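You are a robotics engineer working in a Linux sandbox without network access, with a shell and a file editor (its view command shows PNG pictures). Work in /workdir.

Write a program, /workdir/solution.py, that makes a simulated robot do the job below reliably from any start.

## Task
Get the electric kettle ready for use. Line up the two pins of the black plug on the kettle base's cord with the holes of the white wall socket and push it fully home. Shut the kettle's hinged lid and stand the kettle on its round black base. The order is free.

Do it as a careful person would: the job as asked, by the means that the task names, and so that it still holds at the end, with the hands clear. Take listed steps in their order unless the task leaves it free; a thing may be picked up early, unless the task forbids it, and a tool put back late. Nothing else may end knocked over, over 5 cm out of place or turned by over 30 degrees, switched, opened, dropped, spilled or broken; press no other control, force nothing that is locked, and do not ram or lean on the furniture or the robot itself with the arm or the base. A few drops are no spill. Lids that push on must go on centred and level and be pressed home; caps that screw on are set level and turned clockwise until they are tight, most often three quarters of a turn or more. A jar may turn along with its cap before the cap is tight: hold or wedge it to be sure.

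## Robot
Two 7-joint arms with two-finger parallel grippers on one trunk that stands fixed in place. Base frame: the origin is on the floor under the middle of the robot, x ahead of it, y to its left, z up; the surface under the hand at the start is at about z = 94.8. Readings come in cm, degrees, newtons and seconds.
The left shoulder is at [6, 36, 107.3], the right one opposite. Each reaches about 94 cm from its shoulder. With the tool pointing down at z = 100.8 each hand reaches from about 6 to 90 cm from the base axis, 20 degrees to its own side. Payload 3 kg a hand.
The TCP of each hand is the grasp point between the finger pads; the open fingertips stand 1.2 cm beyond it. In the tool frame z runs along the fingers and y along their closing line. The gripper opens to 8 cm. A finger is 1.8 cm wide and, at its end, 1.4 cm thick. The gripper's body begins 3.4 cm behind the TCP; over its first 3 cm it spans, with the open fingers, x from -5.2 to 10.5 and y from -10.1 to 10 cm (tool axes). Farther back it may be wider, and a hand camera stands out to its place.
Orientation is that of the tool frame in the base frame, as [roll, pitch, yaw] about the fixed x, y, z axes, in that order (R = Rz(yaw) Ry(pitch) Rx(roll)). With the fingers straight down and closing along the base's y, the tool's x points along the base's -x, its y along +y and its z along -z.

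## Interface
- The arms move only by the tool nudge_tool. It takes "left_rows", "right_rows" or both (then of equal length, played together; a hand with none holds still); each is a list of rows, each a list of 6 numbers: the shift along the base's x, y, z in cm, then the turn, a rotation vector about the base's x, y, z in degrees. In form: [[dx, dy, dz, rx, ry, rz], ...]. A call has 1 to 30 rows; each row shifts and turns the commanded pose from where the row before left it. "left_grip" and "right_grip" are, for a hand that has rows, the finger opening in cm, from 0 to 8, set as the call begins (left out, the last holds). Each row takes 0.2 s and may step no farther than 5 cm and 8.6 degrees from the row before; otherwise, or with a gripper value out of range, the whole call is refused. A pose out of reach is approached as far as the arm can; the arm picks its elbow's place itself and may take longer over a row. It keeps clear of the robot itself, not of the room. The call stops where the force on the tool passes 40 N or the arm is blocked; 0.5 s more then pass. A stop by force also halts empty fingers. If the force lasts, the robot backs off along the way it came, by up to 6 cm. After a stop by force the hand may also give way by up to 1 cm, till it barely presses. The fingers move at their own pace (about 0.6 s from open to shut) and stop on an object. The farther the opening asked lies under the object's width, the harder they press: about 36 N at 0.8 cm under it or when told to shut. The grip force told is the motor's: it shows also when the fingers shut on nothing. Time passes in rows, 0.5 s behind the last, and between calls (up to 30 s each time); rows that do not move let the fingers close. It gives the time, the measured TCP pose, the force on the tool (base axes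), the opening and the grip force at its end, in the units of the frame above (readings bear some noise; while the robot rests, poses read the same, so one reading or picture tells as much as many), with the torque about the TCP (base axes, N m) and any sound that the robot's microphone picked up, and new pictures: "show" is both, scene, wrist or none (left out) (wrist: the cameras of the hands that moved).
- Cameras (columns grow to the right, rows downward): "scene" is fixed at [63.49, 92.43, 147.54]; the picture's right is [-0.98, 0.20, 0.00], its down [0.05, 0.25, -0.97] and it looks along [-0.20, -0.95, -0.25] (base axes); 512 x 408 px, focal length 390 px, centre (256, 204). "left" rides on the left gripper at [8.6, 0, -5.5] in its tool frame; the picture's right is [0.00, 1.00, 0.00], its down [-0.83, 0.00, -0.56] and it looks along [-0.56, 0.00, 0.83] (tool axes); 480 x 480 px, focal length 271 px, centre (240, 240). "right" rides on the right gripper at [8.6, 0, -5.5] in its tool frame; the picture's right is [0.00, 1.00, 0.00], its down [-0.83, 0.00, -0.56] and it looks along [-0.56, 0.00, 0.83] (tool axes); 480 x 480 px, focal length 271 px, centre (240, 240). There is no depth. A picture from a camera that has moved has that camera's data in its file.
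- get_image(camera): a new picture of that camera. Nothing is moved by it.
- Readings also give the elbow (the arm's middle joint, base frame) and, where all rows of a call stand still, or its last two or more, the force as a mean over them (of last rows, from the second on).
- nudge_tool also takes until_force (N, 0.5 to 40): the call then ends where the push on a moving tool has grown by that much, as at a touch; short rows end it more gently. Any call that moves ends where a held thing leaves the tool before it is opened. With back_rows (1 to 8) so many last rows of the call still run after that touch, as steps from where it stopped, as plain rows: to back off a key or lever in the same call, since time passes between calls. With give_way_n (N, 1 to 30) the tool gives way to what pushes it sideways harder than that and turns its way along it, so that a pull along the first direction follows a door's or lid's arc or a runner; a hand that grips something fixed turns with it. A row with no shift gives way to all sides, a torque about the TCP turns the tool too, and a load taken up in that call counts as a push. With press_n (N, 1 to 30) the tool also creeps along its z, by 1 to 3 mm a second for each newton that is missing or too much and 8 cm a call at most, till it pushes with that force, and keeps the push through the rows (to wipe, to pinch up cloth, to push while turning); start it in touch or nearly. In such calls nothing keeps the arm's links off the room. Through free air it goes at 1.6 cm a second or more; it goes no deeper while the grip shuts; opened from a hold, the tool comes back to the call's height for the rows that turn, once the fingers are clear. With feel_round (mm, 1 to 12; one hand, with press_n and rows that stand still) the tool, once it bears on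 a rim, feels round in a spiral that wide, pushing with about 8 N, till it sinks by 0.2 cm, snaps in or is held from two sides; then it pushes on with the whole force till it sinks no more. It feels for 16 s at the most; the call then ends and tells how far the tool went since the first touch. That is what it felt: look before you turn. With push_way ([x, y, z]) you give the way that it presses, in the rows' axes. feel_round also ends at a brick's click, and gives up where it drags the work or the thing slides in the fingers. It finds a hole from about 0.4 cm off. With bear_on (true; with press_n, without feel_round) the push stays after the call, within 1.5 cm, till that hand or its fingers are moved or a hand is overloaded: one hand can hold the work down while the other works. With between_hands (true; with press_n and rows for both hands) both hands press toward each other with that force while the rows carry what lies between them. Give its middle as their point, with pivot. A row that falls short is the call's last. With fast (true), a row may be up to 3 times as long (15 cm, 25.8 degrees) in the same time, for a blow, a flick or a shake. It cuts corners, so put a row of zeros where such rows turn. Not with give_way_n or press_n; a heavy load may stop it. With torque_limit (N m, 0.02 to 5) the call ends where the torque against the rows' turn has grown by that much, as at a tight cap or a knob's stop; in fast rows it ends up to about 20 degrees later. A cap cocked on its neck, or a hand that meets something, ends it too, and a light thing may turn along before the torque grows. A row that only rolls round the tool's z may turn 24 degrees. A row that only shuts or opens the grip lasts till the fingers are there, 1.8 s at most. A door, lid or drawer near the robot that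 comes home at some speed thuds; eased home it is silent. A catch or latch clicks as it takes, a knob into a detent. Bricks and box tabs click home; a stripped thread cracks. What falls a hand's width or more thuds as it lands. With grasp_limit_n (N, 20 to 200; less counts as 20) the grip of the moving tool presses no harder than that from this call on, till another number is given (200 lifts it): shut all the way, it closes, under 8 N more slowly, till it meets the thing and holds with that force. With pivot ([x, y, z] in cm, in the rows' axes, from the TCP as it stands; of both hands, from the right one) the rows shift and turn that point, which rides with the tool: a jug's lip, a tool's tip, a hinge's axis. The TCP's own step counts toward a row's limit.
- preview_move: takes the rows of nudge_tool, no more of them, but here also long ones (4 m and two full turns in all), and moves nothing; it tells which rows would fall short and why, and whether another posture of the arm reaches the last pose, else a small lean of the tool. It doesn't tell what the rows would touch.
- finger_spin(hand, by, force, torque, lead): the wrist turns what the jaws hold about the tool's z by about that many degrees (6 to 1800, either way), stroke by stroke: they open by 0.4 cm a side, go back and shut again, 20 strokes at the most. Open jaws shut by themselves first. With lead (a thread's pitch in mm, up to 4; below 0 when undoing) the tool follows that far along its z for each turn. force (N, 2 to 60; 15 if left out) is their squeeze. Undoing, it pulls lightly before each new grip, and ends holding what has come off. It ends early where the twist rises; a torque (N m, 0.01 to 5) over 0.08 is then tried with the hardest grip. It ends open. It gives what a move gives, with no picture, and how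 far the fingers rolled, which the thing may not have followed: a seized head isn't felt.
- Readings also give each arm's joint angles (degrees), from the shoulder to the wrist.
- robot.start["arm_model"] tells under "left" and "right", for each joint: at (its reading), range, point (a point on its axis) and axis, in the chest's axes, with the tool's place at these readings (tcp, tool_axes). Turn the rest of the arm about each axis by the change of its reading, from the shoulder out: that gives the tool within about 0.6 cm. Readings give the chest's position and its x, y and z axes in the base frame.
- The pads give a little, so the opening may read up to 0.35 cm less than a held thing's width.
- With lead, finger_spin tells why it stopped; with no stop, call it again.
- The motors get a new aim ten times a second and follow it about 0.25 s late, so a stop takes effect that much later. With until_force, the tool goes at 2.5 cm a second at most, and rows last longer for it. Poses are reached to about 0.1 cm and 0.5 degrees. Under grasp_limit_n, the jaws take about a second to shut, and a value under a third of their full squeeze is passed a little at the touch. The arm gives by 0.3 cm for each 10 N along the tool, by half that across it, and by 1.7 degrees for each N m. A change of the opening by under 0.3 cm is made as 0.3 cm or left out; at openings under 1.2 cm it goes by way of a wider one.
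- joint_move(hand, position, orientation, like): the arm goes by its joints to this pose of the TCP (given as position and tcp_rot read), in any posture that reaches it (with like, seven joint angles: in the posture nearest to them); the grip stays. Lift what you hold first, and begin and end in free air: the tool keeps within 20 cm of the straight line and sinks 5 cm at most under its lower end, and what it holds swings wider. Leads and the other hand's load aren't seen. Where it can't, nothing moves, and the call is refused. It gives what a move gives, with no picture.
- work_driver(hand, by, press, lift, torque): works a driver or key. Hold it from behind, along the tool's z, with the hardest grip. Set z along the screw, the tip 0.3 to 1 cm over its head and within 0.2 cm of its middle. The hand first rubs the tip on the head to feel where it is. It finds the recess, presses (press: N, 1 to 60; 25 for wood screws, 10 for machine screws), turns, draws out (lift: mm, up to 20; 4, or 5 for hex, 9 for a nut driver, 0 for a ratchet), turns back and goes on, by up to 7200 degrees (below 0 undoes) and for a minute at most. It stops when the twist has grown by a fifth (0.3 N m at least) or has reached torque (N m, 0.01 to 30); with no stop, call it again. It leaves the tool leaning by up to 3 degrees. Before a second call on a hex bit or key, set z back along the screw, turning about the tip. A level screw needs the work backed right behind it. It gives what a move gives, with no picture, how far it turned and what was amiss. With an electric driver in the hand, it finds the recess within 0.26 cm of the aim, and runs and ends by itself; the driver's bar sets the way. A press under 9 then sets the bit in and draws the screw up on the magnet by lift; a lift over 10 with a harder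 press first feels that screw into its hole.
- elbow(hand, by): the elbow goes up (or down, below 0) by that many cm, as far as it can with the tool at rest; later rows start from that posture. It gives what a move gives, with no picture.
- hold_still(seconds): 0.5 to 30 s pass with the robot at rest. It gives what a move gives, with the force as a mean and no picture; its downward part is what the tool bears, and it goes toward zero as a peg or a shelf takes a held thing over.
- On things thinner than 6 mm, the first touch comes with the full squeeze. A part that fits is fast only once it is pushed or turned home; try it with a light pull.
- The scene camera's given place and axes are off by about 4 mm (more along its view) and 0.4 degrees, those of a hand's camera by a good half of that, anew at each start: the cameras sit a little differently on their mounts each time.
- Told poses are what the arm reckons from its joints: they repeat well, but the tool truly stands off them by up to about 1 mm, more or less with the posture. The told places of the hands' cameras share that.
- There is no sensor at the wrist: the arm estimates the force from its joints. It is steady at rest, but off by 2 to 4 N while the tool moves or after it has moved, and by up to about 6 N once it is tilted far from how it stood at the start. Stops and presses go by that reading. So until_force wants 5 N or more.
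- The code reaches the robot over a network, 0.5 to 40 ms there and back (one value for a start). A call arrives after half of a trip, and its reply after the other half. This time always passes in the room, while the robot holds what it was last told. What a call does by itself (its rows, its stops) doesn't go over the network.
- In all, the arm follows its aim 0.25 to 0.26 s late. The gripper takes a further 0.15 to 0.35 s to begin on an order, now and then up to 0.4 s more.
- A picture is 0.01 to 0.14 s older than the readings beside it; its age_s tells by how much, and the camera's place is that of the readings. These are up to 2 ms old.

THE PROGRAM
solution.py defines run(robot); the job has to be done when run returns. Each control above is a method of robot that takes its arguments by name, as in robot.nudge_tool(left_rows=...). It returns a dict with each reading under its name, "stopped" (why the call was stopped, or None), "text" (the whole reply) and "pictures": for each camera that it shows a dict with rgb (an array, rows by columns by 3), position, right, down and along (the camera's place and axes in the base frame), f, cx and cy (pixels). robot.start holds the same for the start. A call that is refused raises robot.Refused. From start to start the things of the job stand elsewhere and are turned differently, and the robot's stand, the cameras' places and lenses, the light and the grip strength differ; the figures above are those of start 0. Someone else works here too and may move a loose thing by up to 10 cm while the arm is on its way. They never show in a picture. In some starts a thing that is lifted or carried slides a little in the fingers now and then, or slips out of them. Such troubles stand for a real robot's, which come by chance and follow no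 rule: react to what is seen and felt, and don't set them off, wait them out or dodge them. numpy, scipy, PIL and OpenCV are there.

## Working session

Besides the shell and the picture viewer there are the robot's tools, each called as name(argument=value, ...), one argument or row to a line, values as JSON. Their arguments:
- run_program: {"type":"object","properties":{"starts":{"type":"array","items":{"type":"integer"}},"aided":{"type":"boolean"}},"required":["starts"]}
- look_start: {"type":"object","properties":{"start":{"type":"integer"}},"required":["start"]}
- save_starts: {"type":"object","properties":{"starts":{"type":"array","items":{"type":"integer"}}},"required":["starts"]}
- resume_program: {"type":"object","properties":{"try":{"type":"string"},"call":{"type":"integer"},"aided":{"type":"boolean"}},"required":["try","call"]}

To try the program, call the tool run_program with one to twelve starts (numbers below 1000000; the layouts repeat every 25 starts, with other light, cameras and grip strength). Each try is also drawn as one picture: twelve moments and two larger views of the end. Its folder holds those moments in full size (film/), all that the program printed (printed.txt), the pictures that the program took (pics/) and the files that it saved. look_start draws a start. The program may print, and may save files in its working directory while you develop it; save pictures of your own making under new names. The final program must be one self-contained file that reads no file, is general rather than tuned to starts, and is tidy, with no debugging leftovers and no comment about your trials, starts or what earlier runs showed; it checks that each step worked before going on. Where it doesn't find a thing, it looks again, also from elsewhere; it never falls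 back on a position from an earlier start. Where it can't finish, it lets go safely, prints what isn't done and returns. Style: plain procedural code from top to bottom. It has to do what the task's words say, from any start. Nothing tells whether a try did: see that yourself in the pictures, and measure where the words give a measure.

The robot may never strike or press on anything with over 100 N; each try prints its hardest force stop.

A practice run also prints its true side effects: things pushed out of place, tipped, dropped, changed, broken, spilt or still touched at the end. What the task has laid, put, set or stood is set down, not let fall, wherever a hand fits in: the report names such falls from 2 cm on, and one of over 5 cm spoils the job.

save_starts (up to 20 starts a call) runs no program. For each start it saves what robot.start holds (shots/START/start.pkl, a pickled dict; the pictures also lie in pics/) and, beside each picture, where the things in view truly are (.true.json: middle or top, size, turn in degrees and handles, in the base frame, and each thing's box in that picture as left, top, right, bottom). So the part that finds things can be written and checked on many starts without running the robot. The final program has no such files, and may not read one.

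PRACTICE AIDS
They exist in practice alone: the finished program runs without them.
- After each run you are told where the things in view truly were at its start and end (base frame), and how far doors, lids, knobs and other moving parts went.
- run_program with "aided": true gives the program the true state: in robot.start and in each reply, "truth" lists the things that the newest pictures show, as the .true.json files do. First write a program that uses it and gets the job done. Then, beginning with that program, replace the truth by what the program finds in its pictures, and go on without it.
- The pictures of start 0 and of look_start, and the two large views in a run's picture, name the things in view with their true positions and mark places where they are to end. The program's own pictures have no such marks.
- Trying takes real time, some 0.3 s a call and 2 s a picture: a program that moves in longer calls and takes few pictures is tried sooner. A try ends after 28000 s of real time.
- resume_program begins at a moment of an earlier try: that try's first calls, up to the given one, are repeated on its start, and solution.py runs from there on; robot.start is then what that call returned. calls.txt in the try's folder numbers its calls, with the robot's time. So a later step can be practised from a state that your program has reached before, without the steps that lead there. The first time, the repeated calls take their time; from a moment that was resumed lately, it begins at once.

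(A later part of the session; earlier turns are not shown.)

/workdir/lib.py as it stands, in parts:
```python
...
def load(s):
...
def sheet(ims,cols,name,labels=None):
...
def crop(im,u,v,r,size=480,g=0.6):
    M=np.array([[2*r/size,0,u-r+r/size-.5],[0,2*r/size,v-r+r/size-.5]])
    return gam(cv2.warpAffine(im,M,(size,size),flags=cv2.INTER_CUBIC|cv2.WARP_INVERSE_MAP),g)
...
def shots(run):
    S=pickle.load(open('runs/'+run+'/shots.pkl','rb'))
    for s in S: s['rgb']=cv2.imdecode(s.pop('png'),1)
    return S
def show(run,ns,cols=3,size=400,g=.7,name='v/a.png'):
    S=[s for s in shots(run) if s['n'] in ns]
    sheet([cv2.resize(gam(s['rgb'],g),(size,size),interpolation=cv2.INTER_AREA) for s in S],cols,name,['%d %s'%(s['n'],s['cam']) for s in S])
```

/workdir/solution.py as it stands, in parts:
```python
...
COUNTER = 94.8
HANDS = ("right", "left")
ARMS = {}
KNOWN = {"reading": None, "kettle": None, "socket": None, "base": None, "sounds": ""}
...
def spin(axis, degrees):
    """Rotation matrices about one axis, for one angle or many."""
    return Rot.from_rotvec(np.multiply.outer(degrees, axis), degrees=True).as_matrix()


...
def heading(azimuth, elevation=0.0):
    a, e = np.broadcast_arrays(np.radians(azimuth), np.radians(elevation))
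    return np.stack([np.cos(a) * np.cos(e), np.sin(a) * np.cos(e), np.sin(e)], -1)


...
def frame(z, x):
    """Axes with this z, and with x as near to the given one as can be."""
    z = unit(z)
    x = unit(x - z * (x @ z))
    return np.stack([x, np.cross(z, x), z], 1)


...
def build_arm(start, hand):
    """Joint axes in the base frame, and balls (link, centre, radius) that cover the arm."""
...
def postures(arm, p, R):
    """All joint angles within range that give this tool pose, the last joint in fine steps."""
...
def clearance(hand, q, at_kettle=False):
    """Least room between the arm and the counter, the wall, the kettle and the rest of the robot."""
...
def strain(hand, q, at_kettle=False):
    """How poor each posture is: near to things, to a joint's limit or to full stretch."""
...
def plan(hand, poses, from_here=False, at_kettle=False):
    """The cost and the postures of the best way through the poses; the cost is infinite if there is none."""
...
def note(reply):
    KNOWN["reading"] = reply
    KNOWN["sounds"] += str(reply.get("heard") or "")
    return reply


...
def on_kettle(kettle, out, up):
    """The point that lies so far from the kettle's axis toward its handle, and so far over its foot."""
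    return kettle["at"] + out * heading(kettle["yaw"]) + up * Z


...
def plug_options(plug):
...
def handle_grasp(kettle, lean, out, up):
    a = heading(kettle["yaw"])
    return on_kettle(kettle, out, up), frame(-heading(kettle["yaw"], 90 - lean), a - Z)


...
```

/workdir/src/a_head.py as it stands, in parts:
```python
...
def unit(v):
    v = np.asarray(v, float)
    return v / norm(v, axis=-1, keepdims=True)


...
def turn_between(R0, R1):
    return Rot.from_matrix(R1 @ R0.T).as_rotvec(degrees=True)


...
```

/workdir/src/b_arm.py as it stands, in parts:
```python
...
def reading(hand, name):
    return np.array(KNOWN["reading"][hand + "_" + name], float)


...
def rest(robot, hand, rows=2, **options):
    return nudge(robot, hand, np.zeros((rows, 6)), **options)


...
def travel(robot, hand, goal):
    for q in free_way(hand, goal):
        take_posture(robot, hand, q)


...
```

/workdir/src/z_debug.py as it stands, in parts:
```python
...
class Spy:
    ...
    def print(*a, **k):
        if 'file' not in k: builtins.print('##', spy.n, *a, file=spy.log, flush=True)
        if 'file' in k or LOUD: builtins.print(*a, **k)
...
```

```bash
cd /workdir && cat lib.py fake.py sm.sh lg.sh; ls runs
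```

```text
import pickle, json, os, glob, numpy as np, cv2
def load(s):
    d=pickle.load(open(f'shots/{s}/start.pkl','rb'))
    T={}
    for c in ['scene','right','left']:
        for t in json.load(open(f'shots/{s}/pics/000_{c}.true.json'))['things']:
            n=t['name']
            if 'top' in t: n+=' top'
            T.setdefault(n,dict(t))
            T[n]['box_'+c]=t.get('box')
    return d,T
def starts():
    return sorted(int(x) for x in os.listdir('shots') if os.path.exists(f'shots/{x}/start.pkl'))
def sheet(ims,cols,name,labels=None):
    h=max(i.shape[0] for i in ims); w=max(i.shape[1] for i in ims)
    rows=(len(ims)+cols-1)//cols
    S=np.zeros((rows*h,cols*w,3),np.uint8)
    for k,i in enumerate(ims):
        if i.ndim==2: i=np.dstack([i]*3)
        i=np.ascontiguousarray(i)
        if labels is not None: cv2.putText(i,str(labels[k]),(4,16),0,0.55,(255,255,0),2)
        S[k//cols*h:k//cols*h+i.shape[0],k%cols*w:k%cols*w+i.shape[1]]=i
    cv2.imwrite(name,S[:,:,::-1])
def proj(p,X):
    X=np.asarray(X,float)-p['position']
    z=X@p['along']
    return np.stack([p['cx']+p['f']*(X@p['right'])/z,p['cy']+p['f']*(X@p['down'])/z],-1)
def rect(p,z,x0,x1,y0,y1,res):
    xs=np.arange(x0,x1,res); ys=np.arange(y0,y1,res)
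    X,Y=np.meshgrid(xs,ys,indexing='ij')
    uv=proj(p,np.stack([X,Y,np.full_like(X,z)],-1)).astype(np.float32)-0.5
    return cv2.remap(p['rgb'],uv[...,0],uv[...,1],cv2.INTER_CUBIC)
def gam(im,g=0.6):
    return (255*(im/255.)**g).astype(np.uint8)
def pics(run):
    out=[]
    for f in sorted(glob.glob(run+'/pics/*.png')):
        p=json.load(open(f[:-4]+'.json')) if os.path.exists(f[:-4]+'.json') else {}
        for k in ['position','right','down','along']:
            if k in p: p[k]=np.array(p[k])
        p['rgb']=cv2.imread(f)[:,:,::-1].copy(); p['name']=os.path.basename(f)[:-4]; out.append(p)
    return out
def crop(im,u,v,r,size=480,g=0.6):
    M=np.array([[2*r/size,0,u-r+r/size-.5],[0,2*r/size,v-r+r/size-.5]])
    return gam(cv2.warpAffine(im,M,(size,size),flags=cv2.INTER_CUBIC|cv2.WARP_INVERSE_MAP),g)
def ray(p,u,v):
    d=p['along']+p['right']*(u-p['cx'])/p['f']+p['down']*(v-p['cy'])/p['f']; return d/np.linalg.norm(d)
def hit(p,u,v,val,ax=2):
    d=ray(p,u,v); return p['position']+d*(val-p['position'][ax])/d[ax]
def plane(p,o,a,b,ra,rb,res,grid=1.0,g=.7):
    A,B=np.meshgrid(np.arange(*ra,res),np.arange(*rb,res)[::-1])
    uv=proj(p,np.asarray(o)+A[...,None]*np.asarray(a)+B[...,None]*np.asarray(b)).astype(np.float32)-.5
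    im=gam(cv2.remap(p['rgb'],uv[...,0],uv[...,1],cv2.INTER_CUBIC),g).copy()
    for x in np.arange(np.ceil(ra[0]/grid)*grid,ra[1],grid):
        for y in np.arange(np.ceil(rb[0]/grid)*grid,rb[1],grid):
            c=(int(round((x-ra[0])/res)),im.shape[0]-1-int(round((y-rb[0])/res)))
            cv2.circle(im,c,2 if x%5==0 and y%5==0 else 1 if x%5==0 or y%5==0 else 0,(255,0,0) if x!=0 and y!=0 else (0,255,0),-1)
    return im
def shots(run):
    S=pickle.load(open('runs/'+run+'/shots.pkl','rb'))
    for s in S: s['rgb']=cv2.imdecode(s.pop('png'),1)
    return S
def show(run,ns,cols=3,size=400,g=.7,name='v/a.png'):
    S=[s for s in shots(run) if s['n'] in ns]
    sheet([cv2.resize(gam(s['rgb'],g),(size,size),interpolation=cv2.INTER_AREA) for s in S],cols,name,['%d %s'%(s['n'],s['cam']) for s in S])
"""kinematic stand-in for the robot, to try the planning offline"""
import sys,time,os
from lib import *
import solution as M
from solution import *
class Fake:
    class Refused(Exception): pass
    def __init__(s,n):
        d,T=load(n); s.T=T; s.q={h:np.array(d[h+'_joint angles']) for h in HANDS}; s.arm={h:build_arm(d,h) for h in HANDS}; s.w={h:8 for h in HANDS}; s.d=d; s.held=None
        s.start=dict(d,truth=list(T.values()))
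    def rep(s,show=None):
        r=dict(stopped=None,clock=0,heard='click snap')
        for h in HANDS:
            p,R,_=forward(s.arm[h],s.q[h]); r.update({h+'_position':p[0].round(2).tolist(),h+'_tcp_rot':Rot.from_matrix(R[0]).as_euler('xyz',degrees=True),h+'_joint angles':s.q[h],h+'_force':[0,0,0],h+'_torque':[0,0,0],h+'_grip_width':s.w[h]})
            if h=='right' and s.held:
                yaw=azimuth_of(R[0][:,1])+90; k=s.T['kettle']; c=p[0]-(s.held-3.15)*heading(yaw); k.update(yaw=yaw,centre=[c[0],c[1],104.6])
        if show: r['pictures']={show:s.d['pictures'][show]}; r['truth']=list(s.T.values())
        return r
    def joint_move(s,hand,position,orientation,like): s.q[hand]=np.array(like); return s.rep()
    def nudge_tool(s,show=None,**k):
        h='left' if 'left_rows' in k else 'right'
        for row in k[h+'_rows']:
            if not any(row): continue
            p,R,_=forward(s.arm[h],s.q[h]); Q=postures(s.arm[h],p[0]+row[:3],spin(np.array(row[3:]),1)@R[0])
            if len(Q): s.q[h]=Q[norm(Q-s.q[h],axis=1).argmin()]
        if h+'_grip' in k:
            g=k[h+'_grip']; p,R,_=forward(s.arm[h],s.q[h]); z=p[0][2]; s.held=None
            if g==0:
                if z<102: g=3.55
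                elif z<116: g=2.4; s.held=8.1 if R[0][2,2]>-.9 else 9
                else: s.T['kettle lid']['now']=0
            s.w[h]=g
        return s.rep(show and h)
for n in map(int,sys.argv[1:]):
    KNOWN.update(kettle=None,socket=None,base=None); t=time.time(); f=Fake(n); os.chdir('/tmp'); M.run(f); os.chdir('/workdir')
    L=open('/tmp/log.txt').read()
    print(n,round(time.time()-t),'s',L.count('\n'),'turn' if 'turn_kettle' in L else 'direct',' | '.join(l.split(' ',2)[2].replace(' views','') for l in L.split('\n') if l.startswith('##')), L[L.index('Traceback'):] if 'Traceback' in L else '')
for d in $(ls -d runs/* | tail -$1); do echo "== $d: $(grep '^##' $d/log.txt | grep -v 'views' | cut -c4-${2:-150} | tr '\n' '|')"; done
# usage: lg.sh run from to
awk -v a=$2 -v b=$3 '($1=="##"?$2:$1)>=a && ($1=="##"?$2:$1)<=b' runs/$1/log.txt | sed 's/ M \[[^]]*\]//; s/, /,/g; s/take_posture/tp/; s/stand_kettle>//; s/plug_in>//; s/the commanded pose.*//; s/ (right hand)//' | cut -c1-${4:-190}
003_start16
004_start4
005_start4
006_start3
007_start3
008_start4
009_start1
009_start13
009_start2
009_start24
```

```bash
cd /workdir && python3 -c "
from lib import *
S=shots('009_start13')
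for s in S: print(s['n'],s['cam'],'>'.join(s['stack']),np.round(s['position'],1),round(s['f']))
print(S[-1].keys())
print(S[-1]['truth'].keys())
print(S[-1]['truth']['kettle plug'])
print(S[-1]['truth']['kettle'])
print(S[-1]['truth']['kettle lid'+'centre'] if 'kettle lidcentre' in S[-1]['truth'] else '')
" 2>&1 | head -60
```

```text
Traceback (most recent call last):
  File "<string>", line 7, in <module>
    print(S[-1]['truth']['kettle plug'])
          ~~~~~~~~~~~~~~^^^^^^^^^^^^^^^
KeyError: 'kettle plug'
0 scene  [ 80.3  86.3 158.5] 404
0 right  [ 36.8 -16.8 143.2] 271
0 left  [ 37.7  14.7 141.7] 271
2 left shut_lid>find_kettle>look>snap [ 46.4  22.1 139.8] 271
5 left shut_lid>find_kettle>look>snap [ 25.5  35.6 137.9] 271
8 right shut_lid>find_kettle>look>snap [ 46.3   0.4 139.9] 271
11 right shut_lid>find_kettle>look>snap [ 23.2 -12.8 137.8] 271
13 right shut_lid>find_kettle>look>snap [ 26.9   8.  146.6] 271
17 right shut_lid>come_to_kettle>kettle_again>snap [ 34.8  -0.6 137.2] 271
25 right plug_in>survey>look>snap [ 53.9  -5.8 124.5] 271
27 right plug_in>survey>look>snap [ 59.  -18.  130.5] 271
29 right plug_in>survey>look>snap [ 57.6 -33.  124.5] 271
32 right plug_in>find_plug>look>snap [ 55.3  -3.4 112.3] 271
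34 right plug_in>find_plug>look>snap [ 49.  -13.9 110.5] 271
36 right plug_in>find_plug>look>snap [ 58.  -23.8 112.4] 271
38 right plug_in>find_plug>look>snap [ 62.4 -12.9 116.7] 271
40 right plug_in>plug_again>snap [ 53.9 -17.3 106. ] 271
43 right plug_in>snap [ 54.5 -17.3 104. ] 271
60 right plug_in>plug_in_hand>snap [ 83.4 -21.5 112.8] 271
62 right plug_in>plug_in_hand>snap [ 83.3 -21.5 113.4] 271
64 right plug_in>snap [ 84.3 -21.5 113.5] 271
76 right plug_in>snap [ 80.2 -21.6 114.4] 271
78 right stand_kettle>find_base>look>snap [ 67.5  -3.2 115.5] 271
80 right stand_kettle>find_base>look>snap [ 73.7 -20.4 117.2] 271
82 right stand_kettle>find_base>look>snap [ 79.2  -9.9 122.5] 271
84 left stand_kettle>find_kettle>look>snap [ 46.4  22.1 139.9] 271
87 left stand_kettle>find_kettle>look>snap [ 25.5  35.6 137.8] 271
91 right stand_kettle>find_kettle>look>snap [ 46.3   0.3 139.9] 271
93 right stand_kettle>find_kettle>look>snap [ 23.2 -12.8 137.8] 271
95 right stand_kettle>find_kettle>look>snap [ 26.8   8.  146.6] 271
99 right stand_kettle>kettle_again>snap [ 49.6   3.2 117.4] 271
102 right stand_kettle>snap [ 44.5   5.2 109.8] 271
104 right stand_kettle>snap [ 44.3   5.2 112.2] 271
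126 right stand_kettle>snap [ 68.1 -11.2 113.6] 271
130 right stand_kettle>kettle_again>snap [ 61.8 -12.4 117.9] 271
133 right stand_kettle>kettle_seated>look>snap [ 57.4  -0.6 121.5] 271
136 right stand_kettle>kettle_seated>look>snap [ 67.5 -14.8 132.3] 271
138 right stand_kettle>kettle_seated>look>snap [ 69.3 -31.7 122.5] 271
dict_keys(['position', 'right', 'down', 'along', 'f', 'cx', 'cy', 'age_s', 'cam', 'n', 'stack', 'truth', 'fresh', 'reading', 'rgb'])
dict_keys(['kettle plugcentre', 'wall socketcentre', 'kettle lidcentre', 'kettlecentre', 'kettle basetop', 'breaded croquettecentre', 'steel pancentre', 'side platecentre', 'measuring jugcentre', 'noodle bowlcentre', 'kettle base cordcentre', 'kettle switchcentre', 'dish clothcentre', 'kettle basecentre', 'funnelcentre', 'teacupcentre', 'kitchen scalecentre', 'kitchen scale tare buttoncentre', 'light switch rockercentre', 'tumblercentre'])
```

```bash
cd /workdir && python3 -c "
from lib import *
show('009_start13',[2,5,8,11,13,17,25,27,29,32,34,36,38,40,43,60,62,64,76,78],cols=5,size=360)
"
```

```text
(no output)
```

View /workdir/v/a.png

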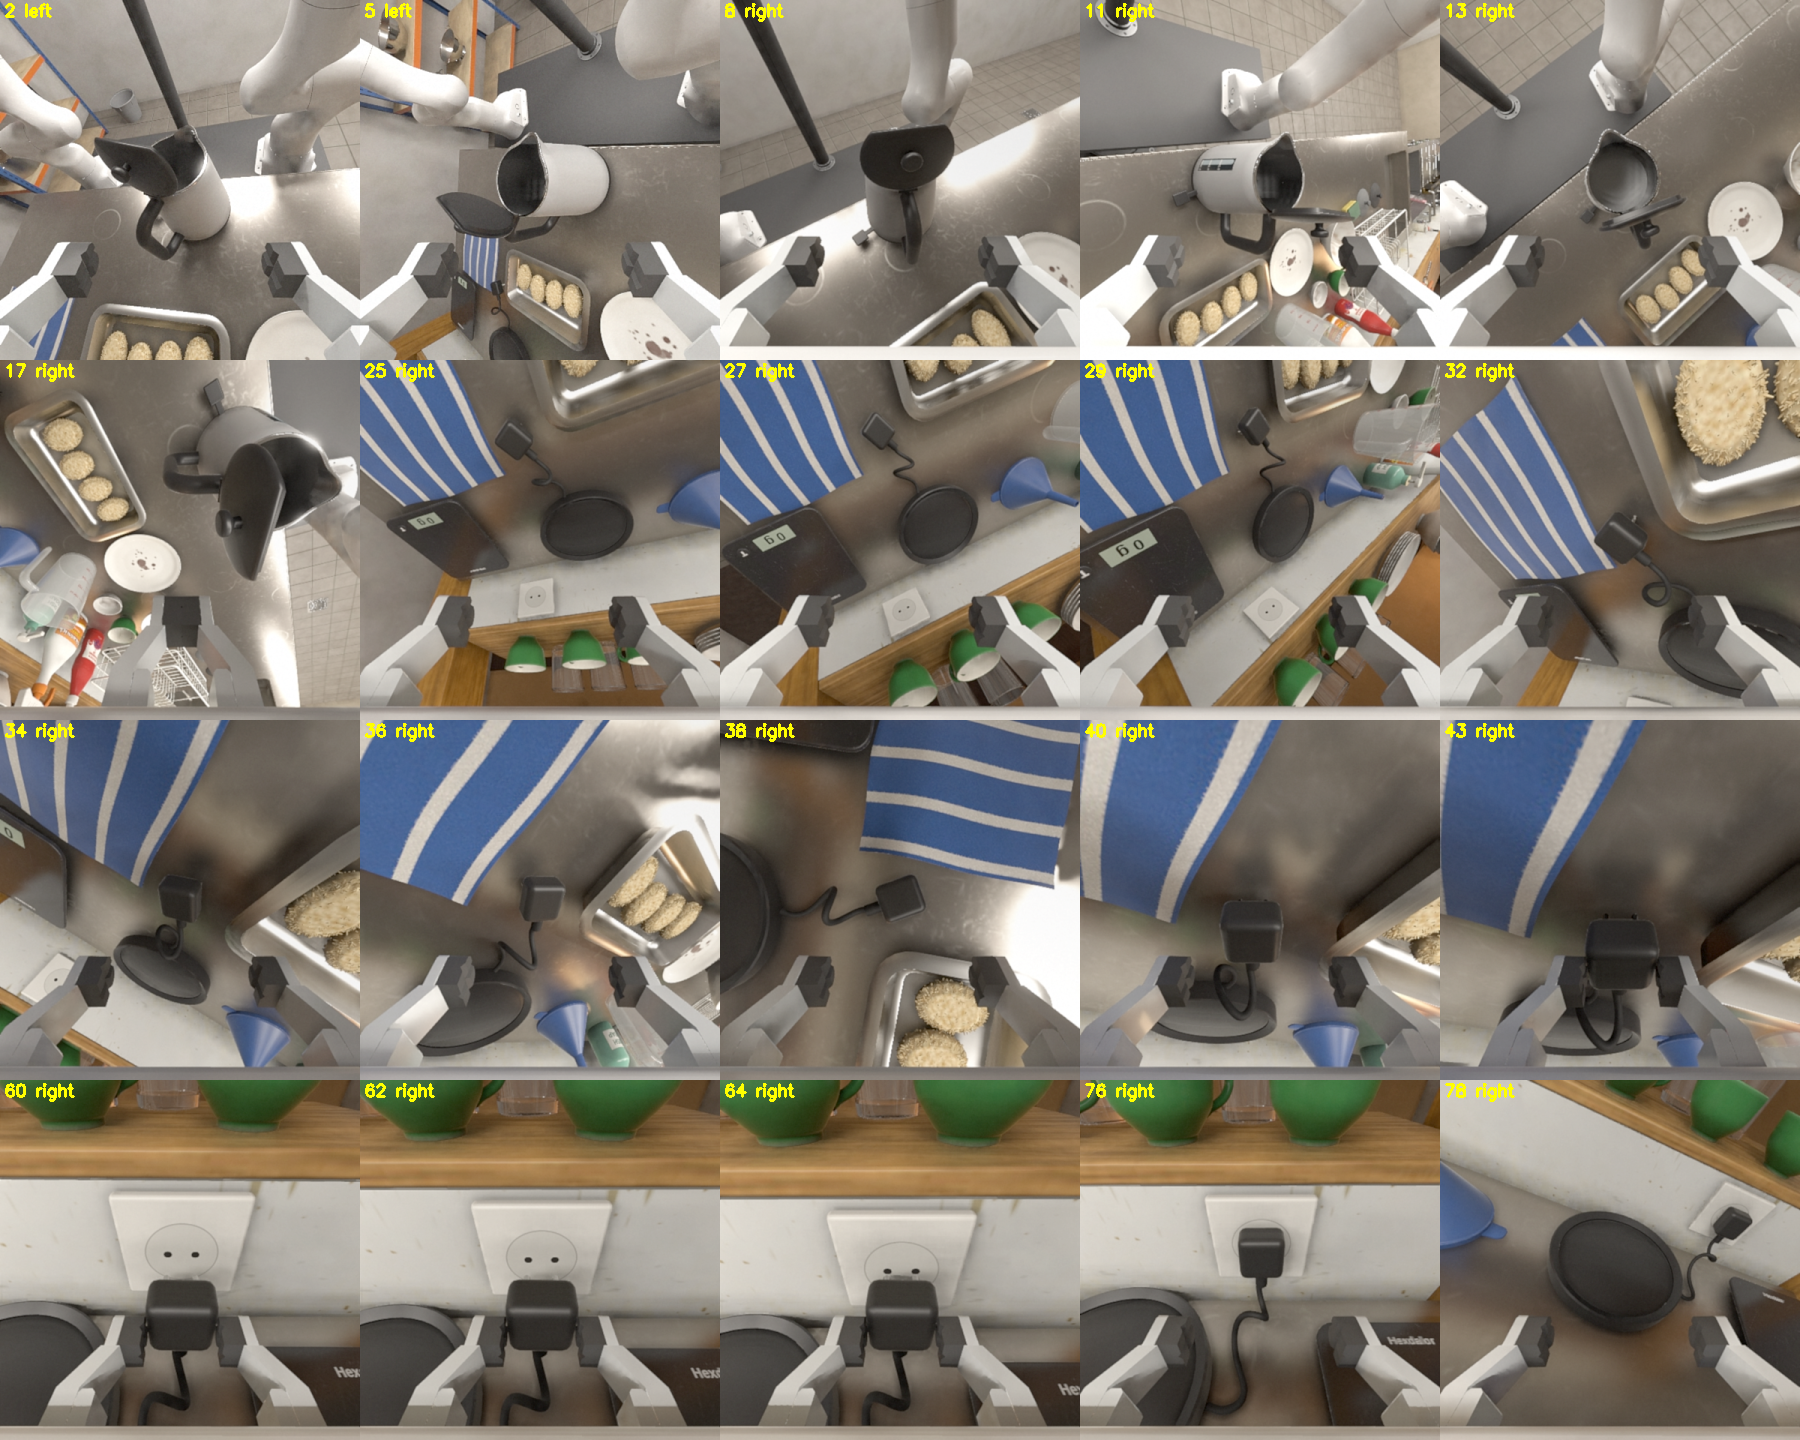

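```bash
cd /workdir && python3 -c "
from lib import *
for s in range(25):
    if s==21: continue
    d,T=load(s)
    k=T['kettle'];p=T['kettle plug'];b=T['kettle base top'];w=T['wall socket']
    a=np.radians(k['yaw'])
    print(s,'K',np.round(np.array(k['centre'][:2])-3.15*np.array([np.cos(a),np.sin(a)])),round(k['yaw']),'P',p['centre'][:2],round(p['yaw']),round(p['tilt']),'B',b['top'],'S',w['centre'][:2],'L',np.round(d['left_position']),'R',np.round(d['right_position']),[c for c in ('scene','left','right') if k.get('box_'+c)])
"
timeout 500 python3 fake.py 0 14
```

```text
0 K [31. 19.] 129 P [77.6, -12.7] -76 3 B [78.8, -33.0, 98.3] S [95.2, -16.5] L [ 36.  19. 145.] R [ 57. -36. 131.] ['scene', 'left']
1 K [31. 11.] 58 P [75.2, -21.3] -63 7 B [83.8, -5.9, 96.5] S [95.2, -21.5] L [ 43.  23. 137.] R [ 31. -12. 146.] ['scene', 'left', 'right']
2 K [37.  7.] 123 P [77.5, -27.9] 29 8 B [89.9, -13.6, 96.5] S [100.2, -26.5] L [ 31.  12. 145.] R [ 42. -25. 141.] ['scene', 'left', 'right']
3 K [27.  4.] -84 P [78.3, -20.5] -68 1 B [85.9, -4.9, 96.5] S [95.2, -21.5] L [ 39.  12. 142.] R [ 55. -34. 136.] ['scene', 'left']
4 K [28. 10.] -83 P [70.0, -6.6] -18 3 B [84.4, -4.6, 96.5] S [95.2, -21.5] L [ 43.  22. 142.] R [ 44. -20. 141.] ['scene', 'left', 'right']
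5 K [50. -6.] -149 P [77.4, -16.7] 13 1 B [85.9, -2.6, 96.5] S [95.2, -16.5] L [ 41.   2. 133.] R [ 36. -32. 146.] ['scene', 'left', 'right']
6 K [27.  0.] 65 P [76.6, -21.6] 90 1 B [78.0, -5.2, 96.5] S [95.2, -21.5] L [ 40.   8. 139.] R [ 43. -22. 138.] ['scene', 'left', 'right']
7 K [38. -7.] 93 P [78.2, -21.2] 80 1 B [78.0, -5.2, 96.5] S [95.2, -21.5] L [ 39.  11. 142.] R [ 42. -31. 138.] ['scene', 'left', 'right']
8 K [34.  9.] 131 P [80.5, -20.9] -103 9 B [78.0, -5.2, 96.5] S [95.2, -21.5] L [ 39.  12. 140.] R [ 45. -18. 138.] ['scene', 'left', 'right']
9 K [35. 13.] 101 P [76.9, -16.8] -43 20 B [85.9, -1.9, 96.5] S [95.2, -16.5] L [ 51.  24. 138.] R [ 45. -36. 138.] ['scene', 'left']
10 K [32. -2.] -152 P [81.5, -22.5] 143 1 B [78.0, -5.2, 96.5] S [95.2, -21.5] L [ 49.  17. 139.] R [ 45. -35. 141.] ['scene', 'left', 'right']
11 K [ 26. -16.] -93 P [78.4, -21.3] -33 20 B [85.6, -6.3, 96.5] S [95.2, -21.5] L [ 33.   6. 143.] R [ 45. -37. 139.] ['scene', 'left', 'right']
12 K [27. 16.] -38 P [81.0, -19.5] -171 1 B [78.0, -5.2, 96.5] S [95.2, -21.5] L [ 36.  19. 146.] R [ 31. -14. 146.] ['scene', 'left', 'right']
13 K [28. 11.] -20 P [63.2, -12.7] 120 0 B [84.7, -7.4, 96.5] S [95.2, -21.5] L [ 46.  15. 136.] R [ 46. -17. 138.] ['scene', 'left', 'right']
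14 K [27.  7.] -74 P [80.3, -23.8] -63 1 B [78.0, -10.2, 96.5] S [95.2, -26.5] L [ 40.  11. 141.] R [ 43. -22. 141.] ['scene', 'left', 'right']
15 K [32.  4.] 93 P [74.6, -22.3] -86 0 B [82.7, -5.8, 96.5] S [95.2, -21.5] L [ 39.  13. 143.] R [ 49. -28. 136.] ['scene', 'left', 'right']
16 K [29.  1.] 3 P [79.2, -11.6] 87 2 B [81.5, 4.3, 96.5] S [95.2, -11.5] L [ 38.  17. 143.] R [ 45. -19. 140.] ['scene', 'left', 'right']
17 K [ 35. -15.] -162 P [79.4, -22.3] 174 0 B [78.0, -5.2, 96.5] S [95.2, -21.5] L [ 34.   2. 144.] R [ 35. -34. 145.] ['scene', 'left', 'right']
18 K [34. 10.] -96 P [80.0, -20.9] -171 1 B [78.0, -5.2, 96.5] S [95.2, -21.5] L [ 30.  14. 146.] R [ 38. -15. 143.] ['scene', 'left', 'right']
19 K [37.  7.] 115 P [78.0, -28.1] 43 58 B [85.1, -10.6, 96.5] S [100.2, -26.5] L [ 45.  17. 140.] R [ 38. -16. 144.] ['scene', 'left', 'right']
20 K [31.  5.] 58 P [71.7, -30.9] 12 6 B [83.3, -17.0, 96.5] S [95.2, -31.5] L [ 45.  17. 138.] R [ 45. -30. 139.] ['scene', 'left', 'right']
22 K [32. -7.] -105 P [81.0, -13.6] -108 5 B [78.0, -0.2, 96.5] S [95.2, -16.5] L [ 33.   7. 145.] R [ 44. -33. 138.] ['scene', 'left', 'right']
23 K [28. 16.] -17 P [76.5, -16.1] -179 0 B [78.0, -0.2, 96.5] S [95.2, -16.5] L [ 45.  18. 139.] R [ 45. -36. 139.] ['scene', 'left']
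24 K [34. -7.] 119 P [68.3, -0.6] -19 1 B [83.7, -4.8, 96.5] S [95.2, -21.5] L [ 40.   8. 137.] R [ 49. -27. 136.] ['scene', 'left', 'right']
0 16 s 151 direct kettle 5 | TROUBLE shut_lid the kettle is out of reach | kettle 5 | TROUBLE shut_lid the kettle is out of reach | survey 3 | plug 4 | lean 8 turn -14.0 | pushed click snapclick snap [0. 0. 0.] | base 3 | kettle 5 | TROUBLE stand_kettle the kettle is out of reach | base 3 | kettle 5 | TROUBLE stand_kettle the kettle is out of reach 
14 14 s 139 direct kettle 5 | survey 3 | plug 4 | TROUBLE plug_in the plug is out of reach | survey 3 | plug 4 | TROUBLE plug_in the plug is out of reach | base 3 | kettle 5 | seat [-0.   -0.03 -1.7 ] 0 3 | the kettle does not sit on its base 
```

```bash
cd /workdir && cat > dbg.py <<'E'
import warnings; warnings.simplefilter('ignore')
from lib import *
from solution import *
np.set_printoptions(precision=1,suppress=True,linewidth=170)
def setup(n):
    d,T=load(n); d=dict(d); note(d)
    for h in HANDS: ARMS[h]=build_arm(d,h)
    KNOWN.update(kettle=None,socket=None,base=None)
    for h in HANDS:
        sh=ARMS[h]['point'][0]; o=heading(35*np.sign(sh[1])); 
        d[h+'_joint angles']=plan(h,[(sh+42*o+32*Z,frame(-Z,-o))])[1][0]
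    k=T['kettle']; at=np.array(k['centre'])-3.15*heading(k['yaw']); at[2]=COUNTER
    KNOWN['kettle']=dict(at=at,yaw=k['yaw'],open=True)
    KNOWN['socket']=np.array(T['wall socket']['centre'])-1.1*X
    KNOWN['base']=np.array(T['kettle base top']['top'])
    t=T['kettle plug']
    return d,T,(np.array(t['centre'])+.95*Z,spin(Z,t['yaw']))
def why(h,poses,at_kettle=False):
    out=[]
    for p,R in poses:
        q=postures(ARMS[h],p,R)
        out.append('%d:%.0f/%.1f'%(len(q),strain(h,q,at_kettle).min(),clearance(h,q,at_kettle).max()) if len(q) else '-')
    return ' '.join(out)
E
python3 -c "
from dbg import *
d,T,plug=setup(0); kettle=KNOWN['kettle']
stroke = [on_kettle(kettle, *spot) for spot in ((11, 37), (11, 30.5), (6.5, 30.5), (0, 29.5), (0, 37))]
print(stroke)
for h in HANDS:
  for a in (0,90,-90,180):
    R=frame(-Z, heading(kettle['yaw'] + a)); print(h,a,why(h,[(p,R) for p in stroke],True))
for h in HANDS: print(h,why(h,[handle_grasp(kettle,0,9,18)],True))
d,T,plug=setup(14); KNOWN['kettle']['open']=False
for o in plug_options(plug): print(o[2],o[3],why('right',o[1]))
"

```

```text
[array([ 23.9,  27.1, 131.8]), array([ 23.9,  27.1, 125.3]), array([ 26.7,  23.6, 125.3]), array([ 30.8,  18.6, 124.3]), array([ 30.8,  18.6, 131.8])]
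right 0 - 43:38/1.2 54:3/5.4 63:1/6.5 58:0/10.3
right 90 - 104:1/4.4 120:0/7.4 105:0/6.5 107:0/11.1
right -90 - 104:1/4.4 120:0/7.4 104:0/6.5 107:0/11.1
right 180 - 104:0/6.1 120:0/7.5 104:0/6.5 107:0/14.0
left 0 252:0/9.0 199:0/7.9 194:0/7.5 179:0/6.5 241:0/12.3
left 90 212:0/9.0 147:0/7.9 142:0/7.5 129:0/6.5 198:0/12.3
left -90 235:0/9.0 197:0/7.9 194:0/7.5 179:0/6.5 224:0/12.3
left 180 235:0/9.0 170:0/7.9 161:0/7.5 142:0/6.5 211:0/12.3
right 45:8167/-4.0
left 120:8162/-4.0
0 -27.0 34:0/8.4 31:0/5.2 34:0/7.2 44:0/7.5 54:0/7.8 63:0/8.3 77:0/8.8 86:0/9.3 91:0/9.1 100:0/8.3 151:0/7.4 410:0/6.5 340:0/5.6 180:0/4.7 - - -
4 -27.0 30:0/8.0 27:0/5.2 30:0/7.2 42:0/7.5 54:0/7.9 64:0/8.3 78:0/8.8 86:0/9.4 91:0/9.1 98:0/8.2 190:0/7.3 393:0/6.3 311:0/5.3 134:3/4.4 - -
8 -27.0 24:0/7.7 22:0/5.2 24:0/7.2 40:0/7.5 52:0/7.9 66:0/8.3 74:0/8.8 86:0/9.4 92:0/9.2 96:0/8.4 136:0/7.5 351:0/6.6 348:0/5.7 181:0/4.8 - 68:9/3.9
12 -27.0 23:1/7.4 - 21:5/6.9 39:0/7.3 50:0/7.9 63:0/8.3 74:0/8.8 86:0/9.4 91:0/9.1 98:0/8.3 183:0/7.3 397:0/6.4 314:0/5.4 129:3/4.4 303:2/4.0
16 -27.0 - - - 33:0/7.0 52:0/7.7 62:0/8.3 74:0/8.8 86:0/9.4 92:0/9.2 98:0/8.4 111:0/7.1 308:0/6.7 357:0/5.8 183:0/4.9 367:2/4.1
22 -27.0 - - - 6:23/6.6 47:0/7.3 65:0/8.3 76:0/8.9 86:0/9.4 91:0/9.2 97:0/8.4 122:0/7.5 366:0/6.6 347:0/5.7 260:2/4.1
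30 -27.0 - - - - 43:0/6.9 62:0/8.1 76:0/8.9 86:0/9.4 92:0/9.3 96:0/8.5 104:0/6.7 279:0/6.8 97:5/3.7
```

View /workdir/start0/pics/000_scene.png

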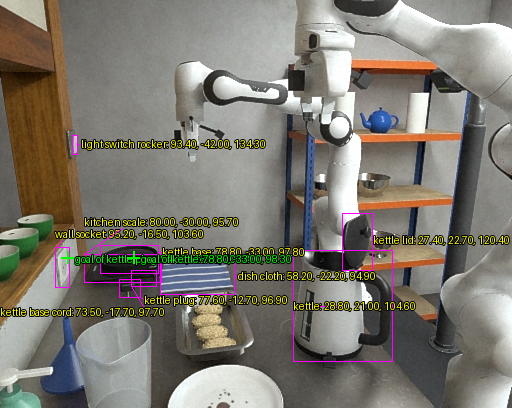

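```bash
cd /workdir && cat > src/c_look.py <<'E'
# ---------------------------------------------------------------- pictures

CAMERA_PLACE = np.array([8.6, 0, -5.5])
CAMERA_AXES = frame(np.array([-0.561, 0, 0.828]), Y)


def project(view, points):
    local = (points - view["at"]) @ view["axes"]
    return (view["centre"] + view["f"] * local[..., :2] / np.maximum(local[..., 2:], 0.1)).astype(np.float32)


def sample(view, points, layer="light"):
    """What the picture shows at these places; NaN where they are out of view or behind the fingers."""
    pixels = project(view, points)
    return ndimage.map_coordinates(view[layer], [pixels[..., 1], pixels[..., 0]], order=1, cval=np.nan)


def prepare(picture, camera):
    view = dict(camera=camera, at=np.array(picture["position"]), f=picture["f"],
                centre=np.array([picture["cx"], picture["cy"]]) - 0.5,
                axes=np.array([picture["right"], picture["down"], picture["along"]]).T)
    light = cv2.GaussianBlur(np.asarray(picture["rgb"], np.float32), (0, 0), 0.7).max(2)
    if camera in HANDS:
        half = reading(camera, "grip_width") / 2
        for side in (1, -1):
            finger = np.array([(x * width, side * (half + y), z) for x in (1, -1) for width, y, z in
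                               ((1.0, -0.1, 1.3), (1.0, 1.6, 1.3), (1.0, -0.1, -1.5), (2.2, 0.6, -4), (2.2, 3.5, -4))])
            outline = project(dict(view, at=CAMERA_PLACE, axes=CAMERA_AXES), finger)
            cv2.fillConvexPoly(light, cv2.convexHull(outline.astype(np.int32)), np.nan)
        light[450:] = np.nan
    return dict(view, light=light)


def snap(robot, hand):
    """A picture from the hand's camera, once the arm has come to rest."""
    return prepare(rest(robot, hand, show="wrist")["pictures"][hand], hand)


def look(robot, hand, target, distance, directions):
    """Pictures of the target from those directions (azimuth, elevation) that the hand can reach."""
    views = []
    for azimuth, elevation in directions:
        back = heading(azimuth, elevation)
        options = []
        for roll in range(0, 360, 30):
            R = spin(back, roll) @ frame(-back, heading(azimuth + 90)) @ CAMERA_AXES.T
            p = target + distance * back - R @ CAMERA_PLACE
            if p[2] > COUNTER + 9:
                options.append(plan(hand, [(p, R)]))
        cost, path = min(options, key=lambda option: option[0], default=(np.inf, None))
        if cost < 70 and clearance(hand, path[0])[0] > 3:
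            travel(robot, hand, path[0])
            views.append(snap(robot, hand))
    return views


# ---------------------------------------------------------------- shapes and their outlines
# A shape is an array of short pieces of rounded edges. Each has a place, a direction, the normals of the
# two faces that meet there (zero for a free tube), a radius, and a shade: 1 if it is black, -1 if white.

def pieces(place, along, radius, shade=1, faces=(0 * X, 0 * X)):
    vectors = np.hstack(np.broadcast_arrays(place, along, *faces))
    return np.column_stack([vectors, np.broadcast_to(radius, len(vectors)), np.full(len(vectors), shade)])


def tube(start, end, radius, count, shade=1):
    place, along = np.linspace(start, end, count), unit(np.subtract(end, start))
    return np.vstack([pieces(place, side * along, radius, shade) for side in (1, -1)])


def rim(centre, axis, radius, count, shade=1, rounding=0.0):
    """The edge of a round face that looks along the axis."""
    out = spin(axis, np.arange(count) * 360 / count) @ unit(np.cross(axis, Y))
    return pieces(centre + (radius - rounding) * out - rounding * axis, np.cross(axis, out), rounding, shade, (out, axis))


def puck(radius, low, high, count):
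    return np.vstack([rim(high * Z, Z, radius, count), rim(low * Z, -Z, radius, count)])


def box(size, rounding, count):
    half, edges = np.diag(np.array(size) / 2 - rounding), []
    for i in range(3):
        for a in (half[i - 1], -half[i - 1]):
            for b in (half[i - 2], -half[i - 2]):
                place = a + b + np.linspace(-half[i], half[i], count)
                edges.append(pieces(place, unit(half[i]), rounding, 1, (unit(a), unit(b))))
    return np.vstack(edges)


def outline(view, shape, p, R):
    """Points of the outline in this view, the ways across it from dark to light, and which are part of it."""
    place = np.asarray(p)[..., None, :] + shape[:, :3] @ R.T
    across = unit(np.cross(shape[:, 3:6] @ R.T, place - view["at"]))
    first, second = (np.sum(across * (shape[:, i:i + 3] @ R.T), -1) for i in (6, 9))
    across *= np.where(first + second < 0, -1, 1)[..., None]
    return place + shape[:, 12:13] * across, shape[:, 13:] * across, first * second >= 0


def match(views, shape, p, R, slack):
    """How well the pictures show the outline, from 0 to 1, for one place or many."""
    total, count = 0.0, 0.0
    for view in views:
        point, across, shown = outline(view, shape, p, R)
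        dark, light = (sample(view, point + k * across) for k in (-slack, slack))
        contrast = np.tanh(3 * np.log((light + 8) / (dark + 8)))
        total += np.nansum(shown * np.maximum(contrast, -0.3), -1) / shown.sum(-1)
        count += np.sum(shown * np.where(np.isnan(contrast), 0.4, 1), -1) / shown.sum(-1)
    return total / count


def fit(views, shape, pose, reaches, give):
    """Draw the outline to the edges within ever smaller reaches (pixels).

    give tells how far the pose may well shift and turn; each camera may sit a little off its told place.
    """
    p, R = pose
    cameras = sorted({view["camera"] for view in views})
    give = np.concatenate([give[:3], np.radians(give[3:])] + [[0.7 if c == "scene" else 0.2] * 3 for c in cameras])
    moved = np.zeros(len(give))
    for reach in reaches:
        steps = np.linspace(-reach, reach, 21)
        rows, gaps, weights = [], [], []
        for view in views:
            own = slice(6 + 3 * cameras.index(view["camera"]), 9 + 3 * cameras.index(view["camera"]))
            view = dict(view, at=view["at"] + view["axes"] @ moved[own])
            point, across, shown = outline(view, shape, p, R)
            point, across = point[shown], across[shown]
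            pixel = norm(point - view["at"], axis=1, keepdims=True) / view["f"]
            dark, light = (sample(view, point + (steps + k)[:, None, None] * pixel * across) for k in (-0.8, 0.8))
            edge = np.nan_to_num(np.maximum(light - dark, 0) / np.sqrt(light + dark + 16))
            liking = (np.sqrt(edge) * np.exp(-(steps / reach) ** 2)[:, None]).argmax(0)
            near = edge ** 3 * (np.abs(steps[:, None] - steps[liking]) <= 1.5) + 1e-9
            row = np.zeros((len(point), len(give)))
            row[:, :3], row[:, 3:6], row[:, own] = across, np.cross(point - p, across), -across @ view["axes"]
            rows.append(row / pixel)
            gaps.append(steps @ near / near.sum(0))
            weights.append(np.tanh(2 * edge[liking, np.arange(len(point))]) ** 2)
        rows, gaps, weights = (np.concatenate(part) for part in (rows, gaps, weights))
        step = np.zeros(len(give))
        for _ in range(4):
            trust = weights / (0.3 + (0.25 * reach) ** 2 + (gaps - rows @ step) ** 2)
            step = np.linalg.solve(rows.T * trust @ rows + np.diag(give ** -2), rows.T * trust @ gaps - moved / give ** 2)
        moved += step
        p, R = p + step[:3], Rot.from_rotvec(step[3:6]).as_matrix() @ R
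    seen = [dict(view, at=view["at"] + view["axes"] @ moved[6:].reshape(-1, 3)[cameras.index(view["camera"])])
            for view in views]
    return (p, R), seen


def best_places(views, shape, centre, span, step, count):
    """The places on a level grid round the centre where a round shape matches best."""
    x, y = np.meshgrid(np.arange(-span[0], span[0], step), np.arange(-span[1], span[1], step))
    grid = centre + np.stack([x, y, 0 * x], -1)
    score = match(views, shape, grid, np.eye(3), 0.8 * step)
    peaks = score == ndimage.maximum_filter(score, 5)
    return grid[peaks][np.argsort(-score[peaks])[:count]]


E
cat > src/c2_shapes.py <<'E'
KETTLE_BODY = np.vstack([rim(19.6 * Z, -Z, 6.3, 28), rim(19.6 * Z, Z, 6.1, 14), rim(1.3 * Z, -Z, 7.8, 28, -1),
                         tube(3 * Z, 17 * Z, np.linspace(7.7, 6.5, 7), 7, -1)])
KETTLE_HANDLE = np.vstack([tube([7.5, 0, 18], [10.3, 0, 18], 1.15, 4), tube([12.5, 0, 15.5], [12.5, 0, 7], 1.15, 7),
                           tube([11, 0, 4.8], [8.7, 0, 4.3], 1.15, 2)])
PLUG_BODY = box((3.6, 4.0, 2.4), 0.5, 7)
PLUG_STUB = tube([0, -2.3, 0], [0, -3.2, 0], 0.45, 4)
BASE = puck(8.95, -1.7, 0.6, 48)


E
cat > build.sh <<'E'
cat src/a_head.py src/b_arm.py src/c_look.py src/c2_shapes.py src/d_truth.py src/e_job.py src/z_debug.py > solution.py
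E
sed -i '/^def prepare(p,hand)/d' src/d_truth.py; sh build.sh
cat > vd.py <<'E'
import warnings; warnings.simplefilter('ignore')
from lib import *
from solution import *
import solution as M, time
np.set_printoptions(precision=2,suppress=True,linewidth=170)
def V(s):
    KNOWN['reading']=s['reading']; v=prepare(s,s['cam']); v['rgb']=s['rgb']; v['n']=s['n']; v['truth']=s['truth']; v['reading']=s['reading']; return v
def groups(run,key):
    out=[];cur=[]
    for s in shots(run):
        if key in s['stack']: cur.append(V(s))
        elif cur: out.append(cur);cur=[]
    if cur: out.append(cur)
    return out
def tk(T):
    k=T.get('kettlecentre') or T['kettle']; at=np.array(k['centre'])-3.15*heading(k['yaw']); at[2]=k['foot_top_z'][0]; return at,spin(Z,k['yaw'])
def tp(T):
    t=T.get('kettle plugcentre') or T['kettle plug']; return np.array(t['centre'])+.95*Z,spin(Z,t['yaw'])
def over(v,shape,pose,rad,size=320,c=None,g=.6,mask=False):
    c=pose[0] if c is None else c
    u=project(v,c); r=rad*v['f']/norm(c-v['at'])
    rgb=v['rgb'].copy()
    if mask: rgb[np.isnan(v['light']),1]=0
    im=np.ascontiguousarray(crop(rgb,u[0]+.5,u[1]+.5,r,size,g))
    if shape is not None:
        P,D,ok=outline(v,shape,*pose)
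        for q,s in zip(project(v,P[ok]),shape[ok,13]):
            cv2.circle(im,tuple(int(x) for x in np.round(((q-u)*size/2/r+size/2-.5)*4)),5,(255,0,0) if s>0 else (0,255,0),-1,cv2.LINE_AA,2)
    return im
E
python3 -c "
from vd import *
ims=[]
sh=np.vstack([KETTLE_BODY,KETTLE_HANDLE])
for run,k in (('009_start1',0),('009_start2',1)):
    vs=groups(run,'find_kettle')[k]; t=tk(vs[-1]['truth'])
    pose,seen=fit(vs,sh,t,(6,4,3,2,2),[3,3,.01,.01,.01,30])
    print(pose[0]-t[0],turn_between(t[1],pose[1]),[ (a['at']-b['at'])@a['axes'] for a,b in zip(seen,vs)][::4])
    ims+=[over(v,sh,pose,17,360,pose[0]+12*Z,mask=True) for v in seen][:5]
sheet(ims,5,'v/a.png')
"
```

```text
[-0.18 -0.22 -0.  ] [0.   0.   0.66] [array([-0.07, -0.33, -0.23]), array([ 0.  , -0.14, -0.21])]
[-0.04 -0.02 -0.  ] [ 0.   -0.   -0.03] [array([ 0.13, -0.4 , -0.35]), array([-0.2 , -0.21,  0.  ])]
```

View /workdir/v/a.png

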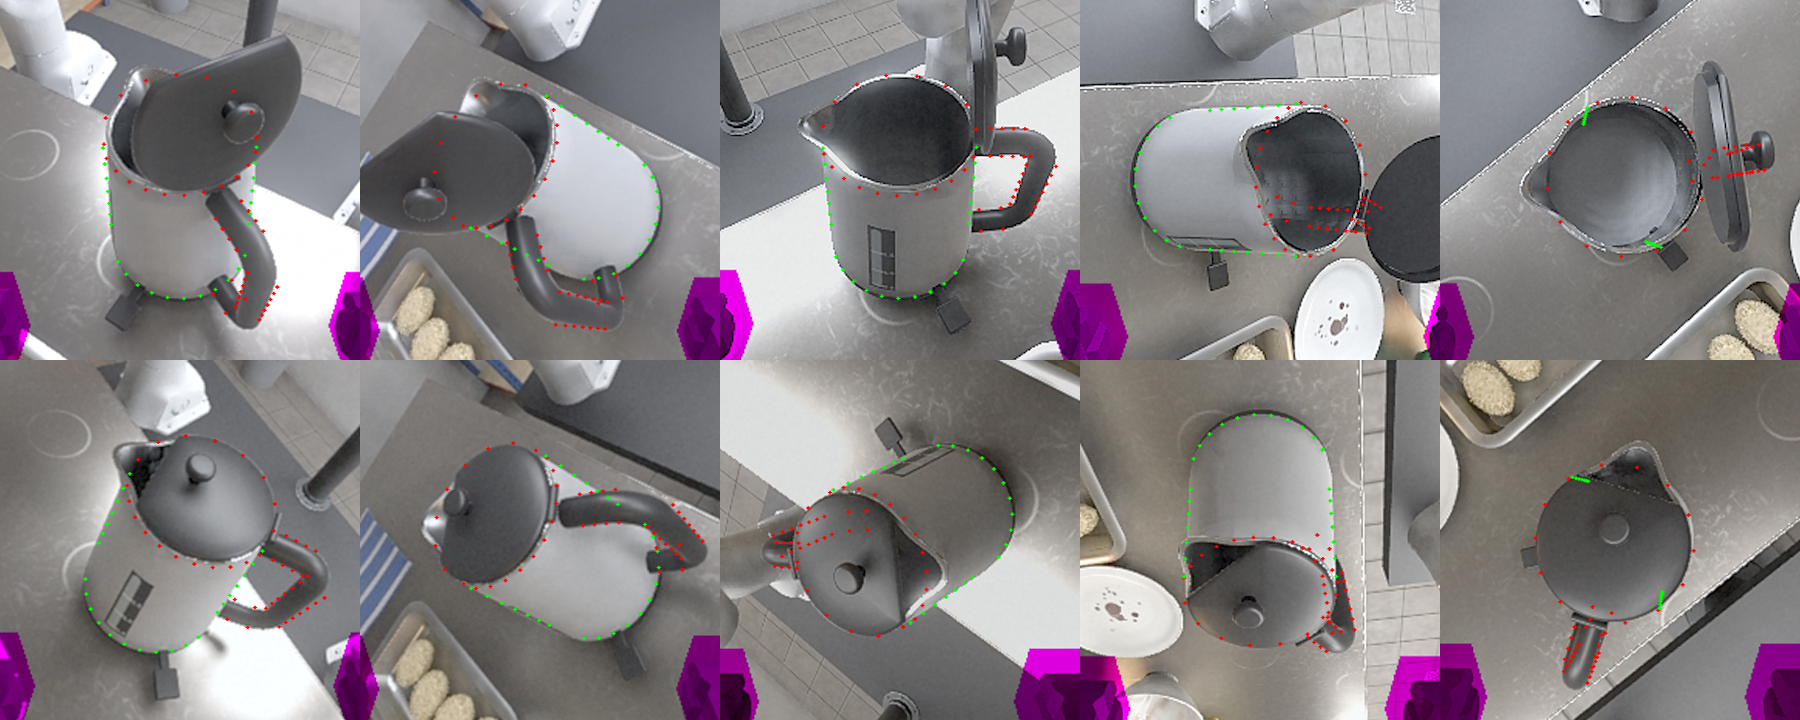

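```bash
cd /workdir && cat > cal.py <<'E'
from vd import *
from scipy.optimize import minimize
data=[]
for run in ('009_start1','009_start2','009_start13','009_start24'):
    for vs in groups(run,'find_kettle'):
        T=vs[-1]['truth']; 
        if T['kettlecentre']['tilt']<1: data.append((vs,tk(T),T['kettle lidcentre']['now']>10))
print(len(data))
def resp(shape,sel=None,sl=.15,ab=False):
    t=n=0
    for vs,pose,op in data:
        if sel is not None and sel!=op: continue
        for v in vs:
            P,D,ok=outline(v,shape,*pose); P=P[ok];D=D[ok]
            a,b=sample(v,P-sl*D),sample(v,P+sl*D); e=(b-a)/np.sqrt(a+b+16)
            if ab: e=np.abs(e)
            t+=np.nansum(np.sign(e)*np.abs(e)**.7); n+=np.sum(~np.isnan(e))
    return t/n
def opt(name,f,x0,**k):
    x=np.array(x0,float)
    for sl in (.4,.15):
        x=minimize(lambda x:-resp(f(x),sl=sl,**k),x,method='Nelder-Mead',options=dict(xatol=.02,fatol=1e-3,initial_simplex=np.vstack([x,x+.3*np.eye(len(x))]))).x
    print(name,x,resp(f(x),**k))
opt('rim near open',lambda x:rim(x[0]*Z,-Z,x[1],28),[19.6,6.1],sel=True)
opt('rim near shut',lambda x:rim(x[0]*Z,-Z,x[1],28),[19.6,6.1],sel=False)
opt('rim far open',lambda x:rim(x[0]*Z,Z,x[1],28),[19.6,6.1],sel=True)
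opt('rim far shut',lambda x:rim(x[0]*Z,Z,x[1],28),[19.6,6.1],sel=False)
opt('foot',lambda x:rim(x[0]*Z,-Z,x[1],28,-1),[1.3,7.8])
opt('sole',lambda x:rim(x[0]*Z,-Z,x[1],28,1),[0.1,7.8])
opt('side',lambda x:tube(3*Z,17*Z,np.linspace(x[0],x[1],7),7,-1),[7.7,6.5],ab=True)
opt('top bar',lambda x:tube([7.5,0,x[0]],[10.3,0,x[1]],x[2],4),[18,18,1.15])
opt('upright',lambda x:tube([x[0],0,15],[x[1],0,7],x[2],7),[12.5,12,1.15])
opt('low bar',lambda x:tube([8.6,0,x[0]],[10.3,0,x[1]],x[2],3),[4.3,4.5,1.1])
h=heading(-57)
opt('switch',lambda x:tube(10.3*heading(-57+5*x[0])+x[1]*Z,12*heading(-57+5*x[0])+x[1]*Z,x[2],3),[0,2.2,1])
opt('lid',lambda x:rim(np.array([x[0],0,x[1]]),heading(0,8),x[2],28),[5.3,25.9,6.2],sel=True)
opt('lid2',lambda x:rim(np.array([x[0],0,x[1]]),-heading(0,8),x[2],28),[5.3,25.9,6.2],sel=True)
E
python3 cal.py
```

```text
13
rim near open [19.61  5.66] 1.725943009483623
rim near shut [19.57  5.87] 1.6270841884152325
rim far open [19.18  5.73] 1.4269698035908256
rim far shut [19.87  5.83] 0.7200152890902038
foot [-0.16  7.31] 1.1794875056438814
sole [0.24 8.18] 0.5951016003913139
side [7.91 6.26] 1.3596874195140796
top bar [17.9  17.95  1.16] 1.0782923771784856
upright [12.26 12.71  0.98] 1.1378729180975276
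low bar [3.72 4.29 1.1 ] 0.7631825764973958
switch [-0.11  1.66  0.79] 0.3905719463641827
lid [ 5.41 25.91  5.78] 1.4650833861854244
lid2 [ 5.09 25.85  5.89] 0.9490578199340398
```

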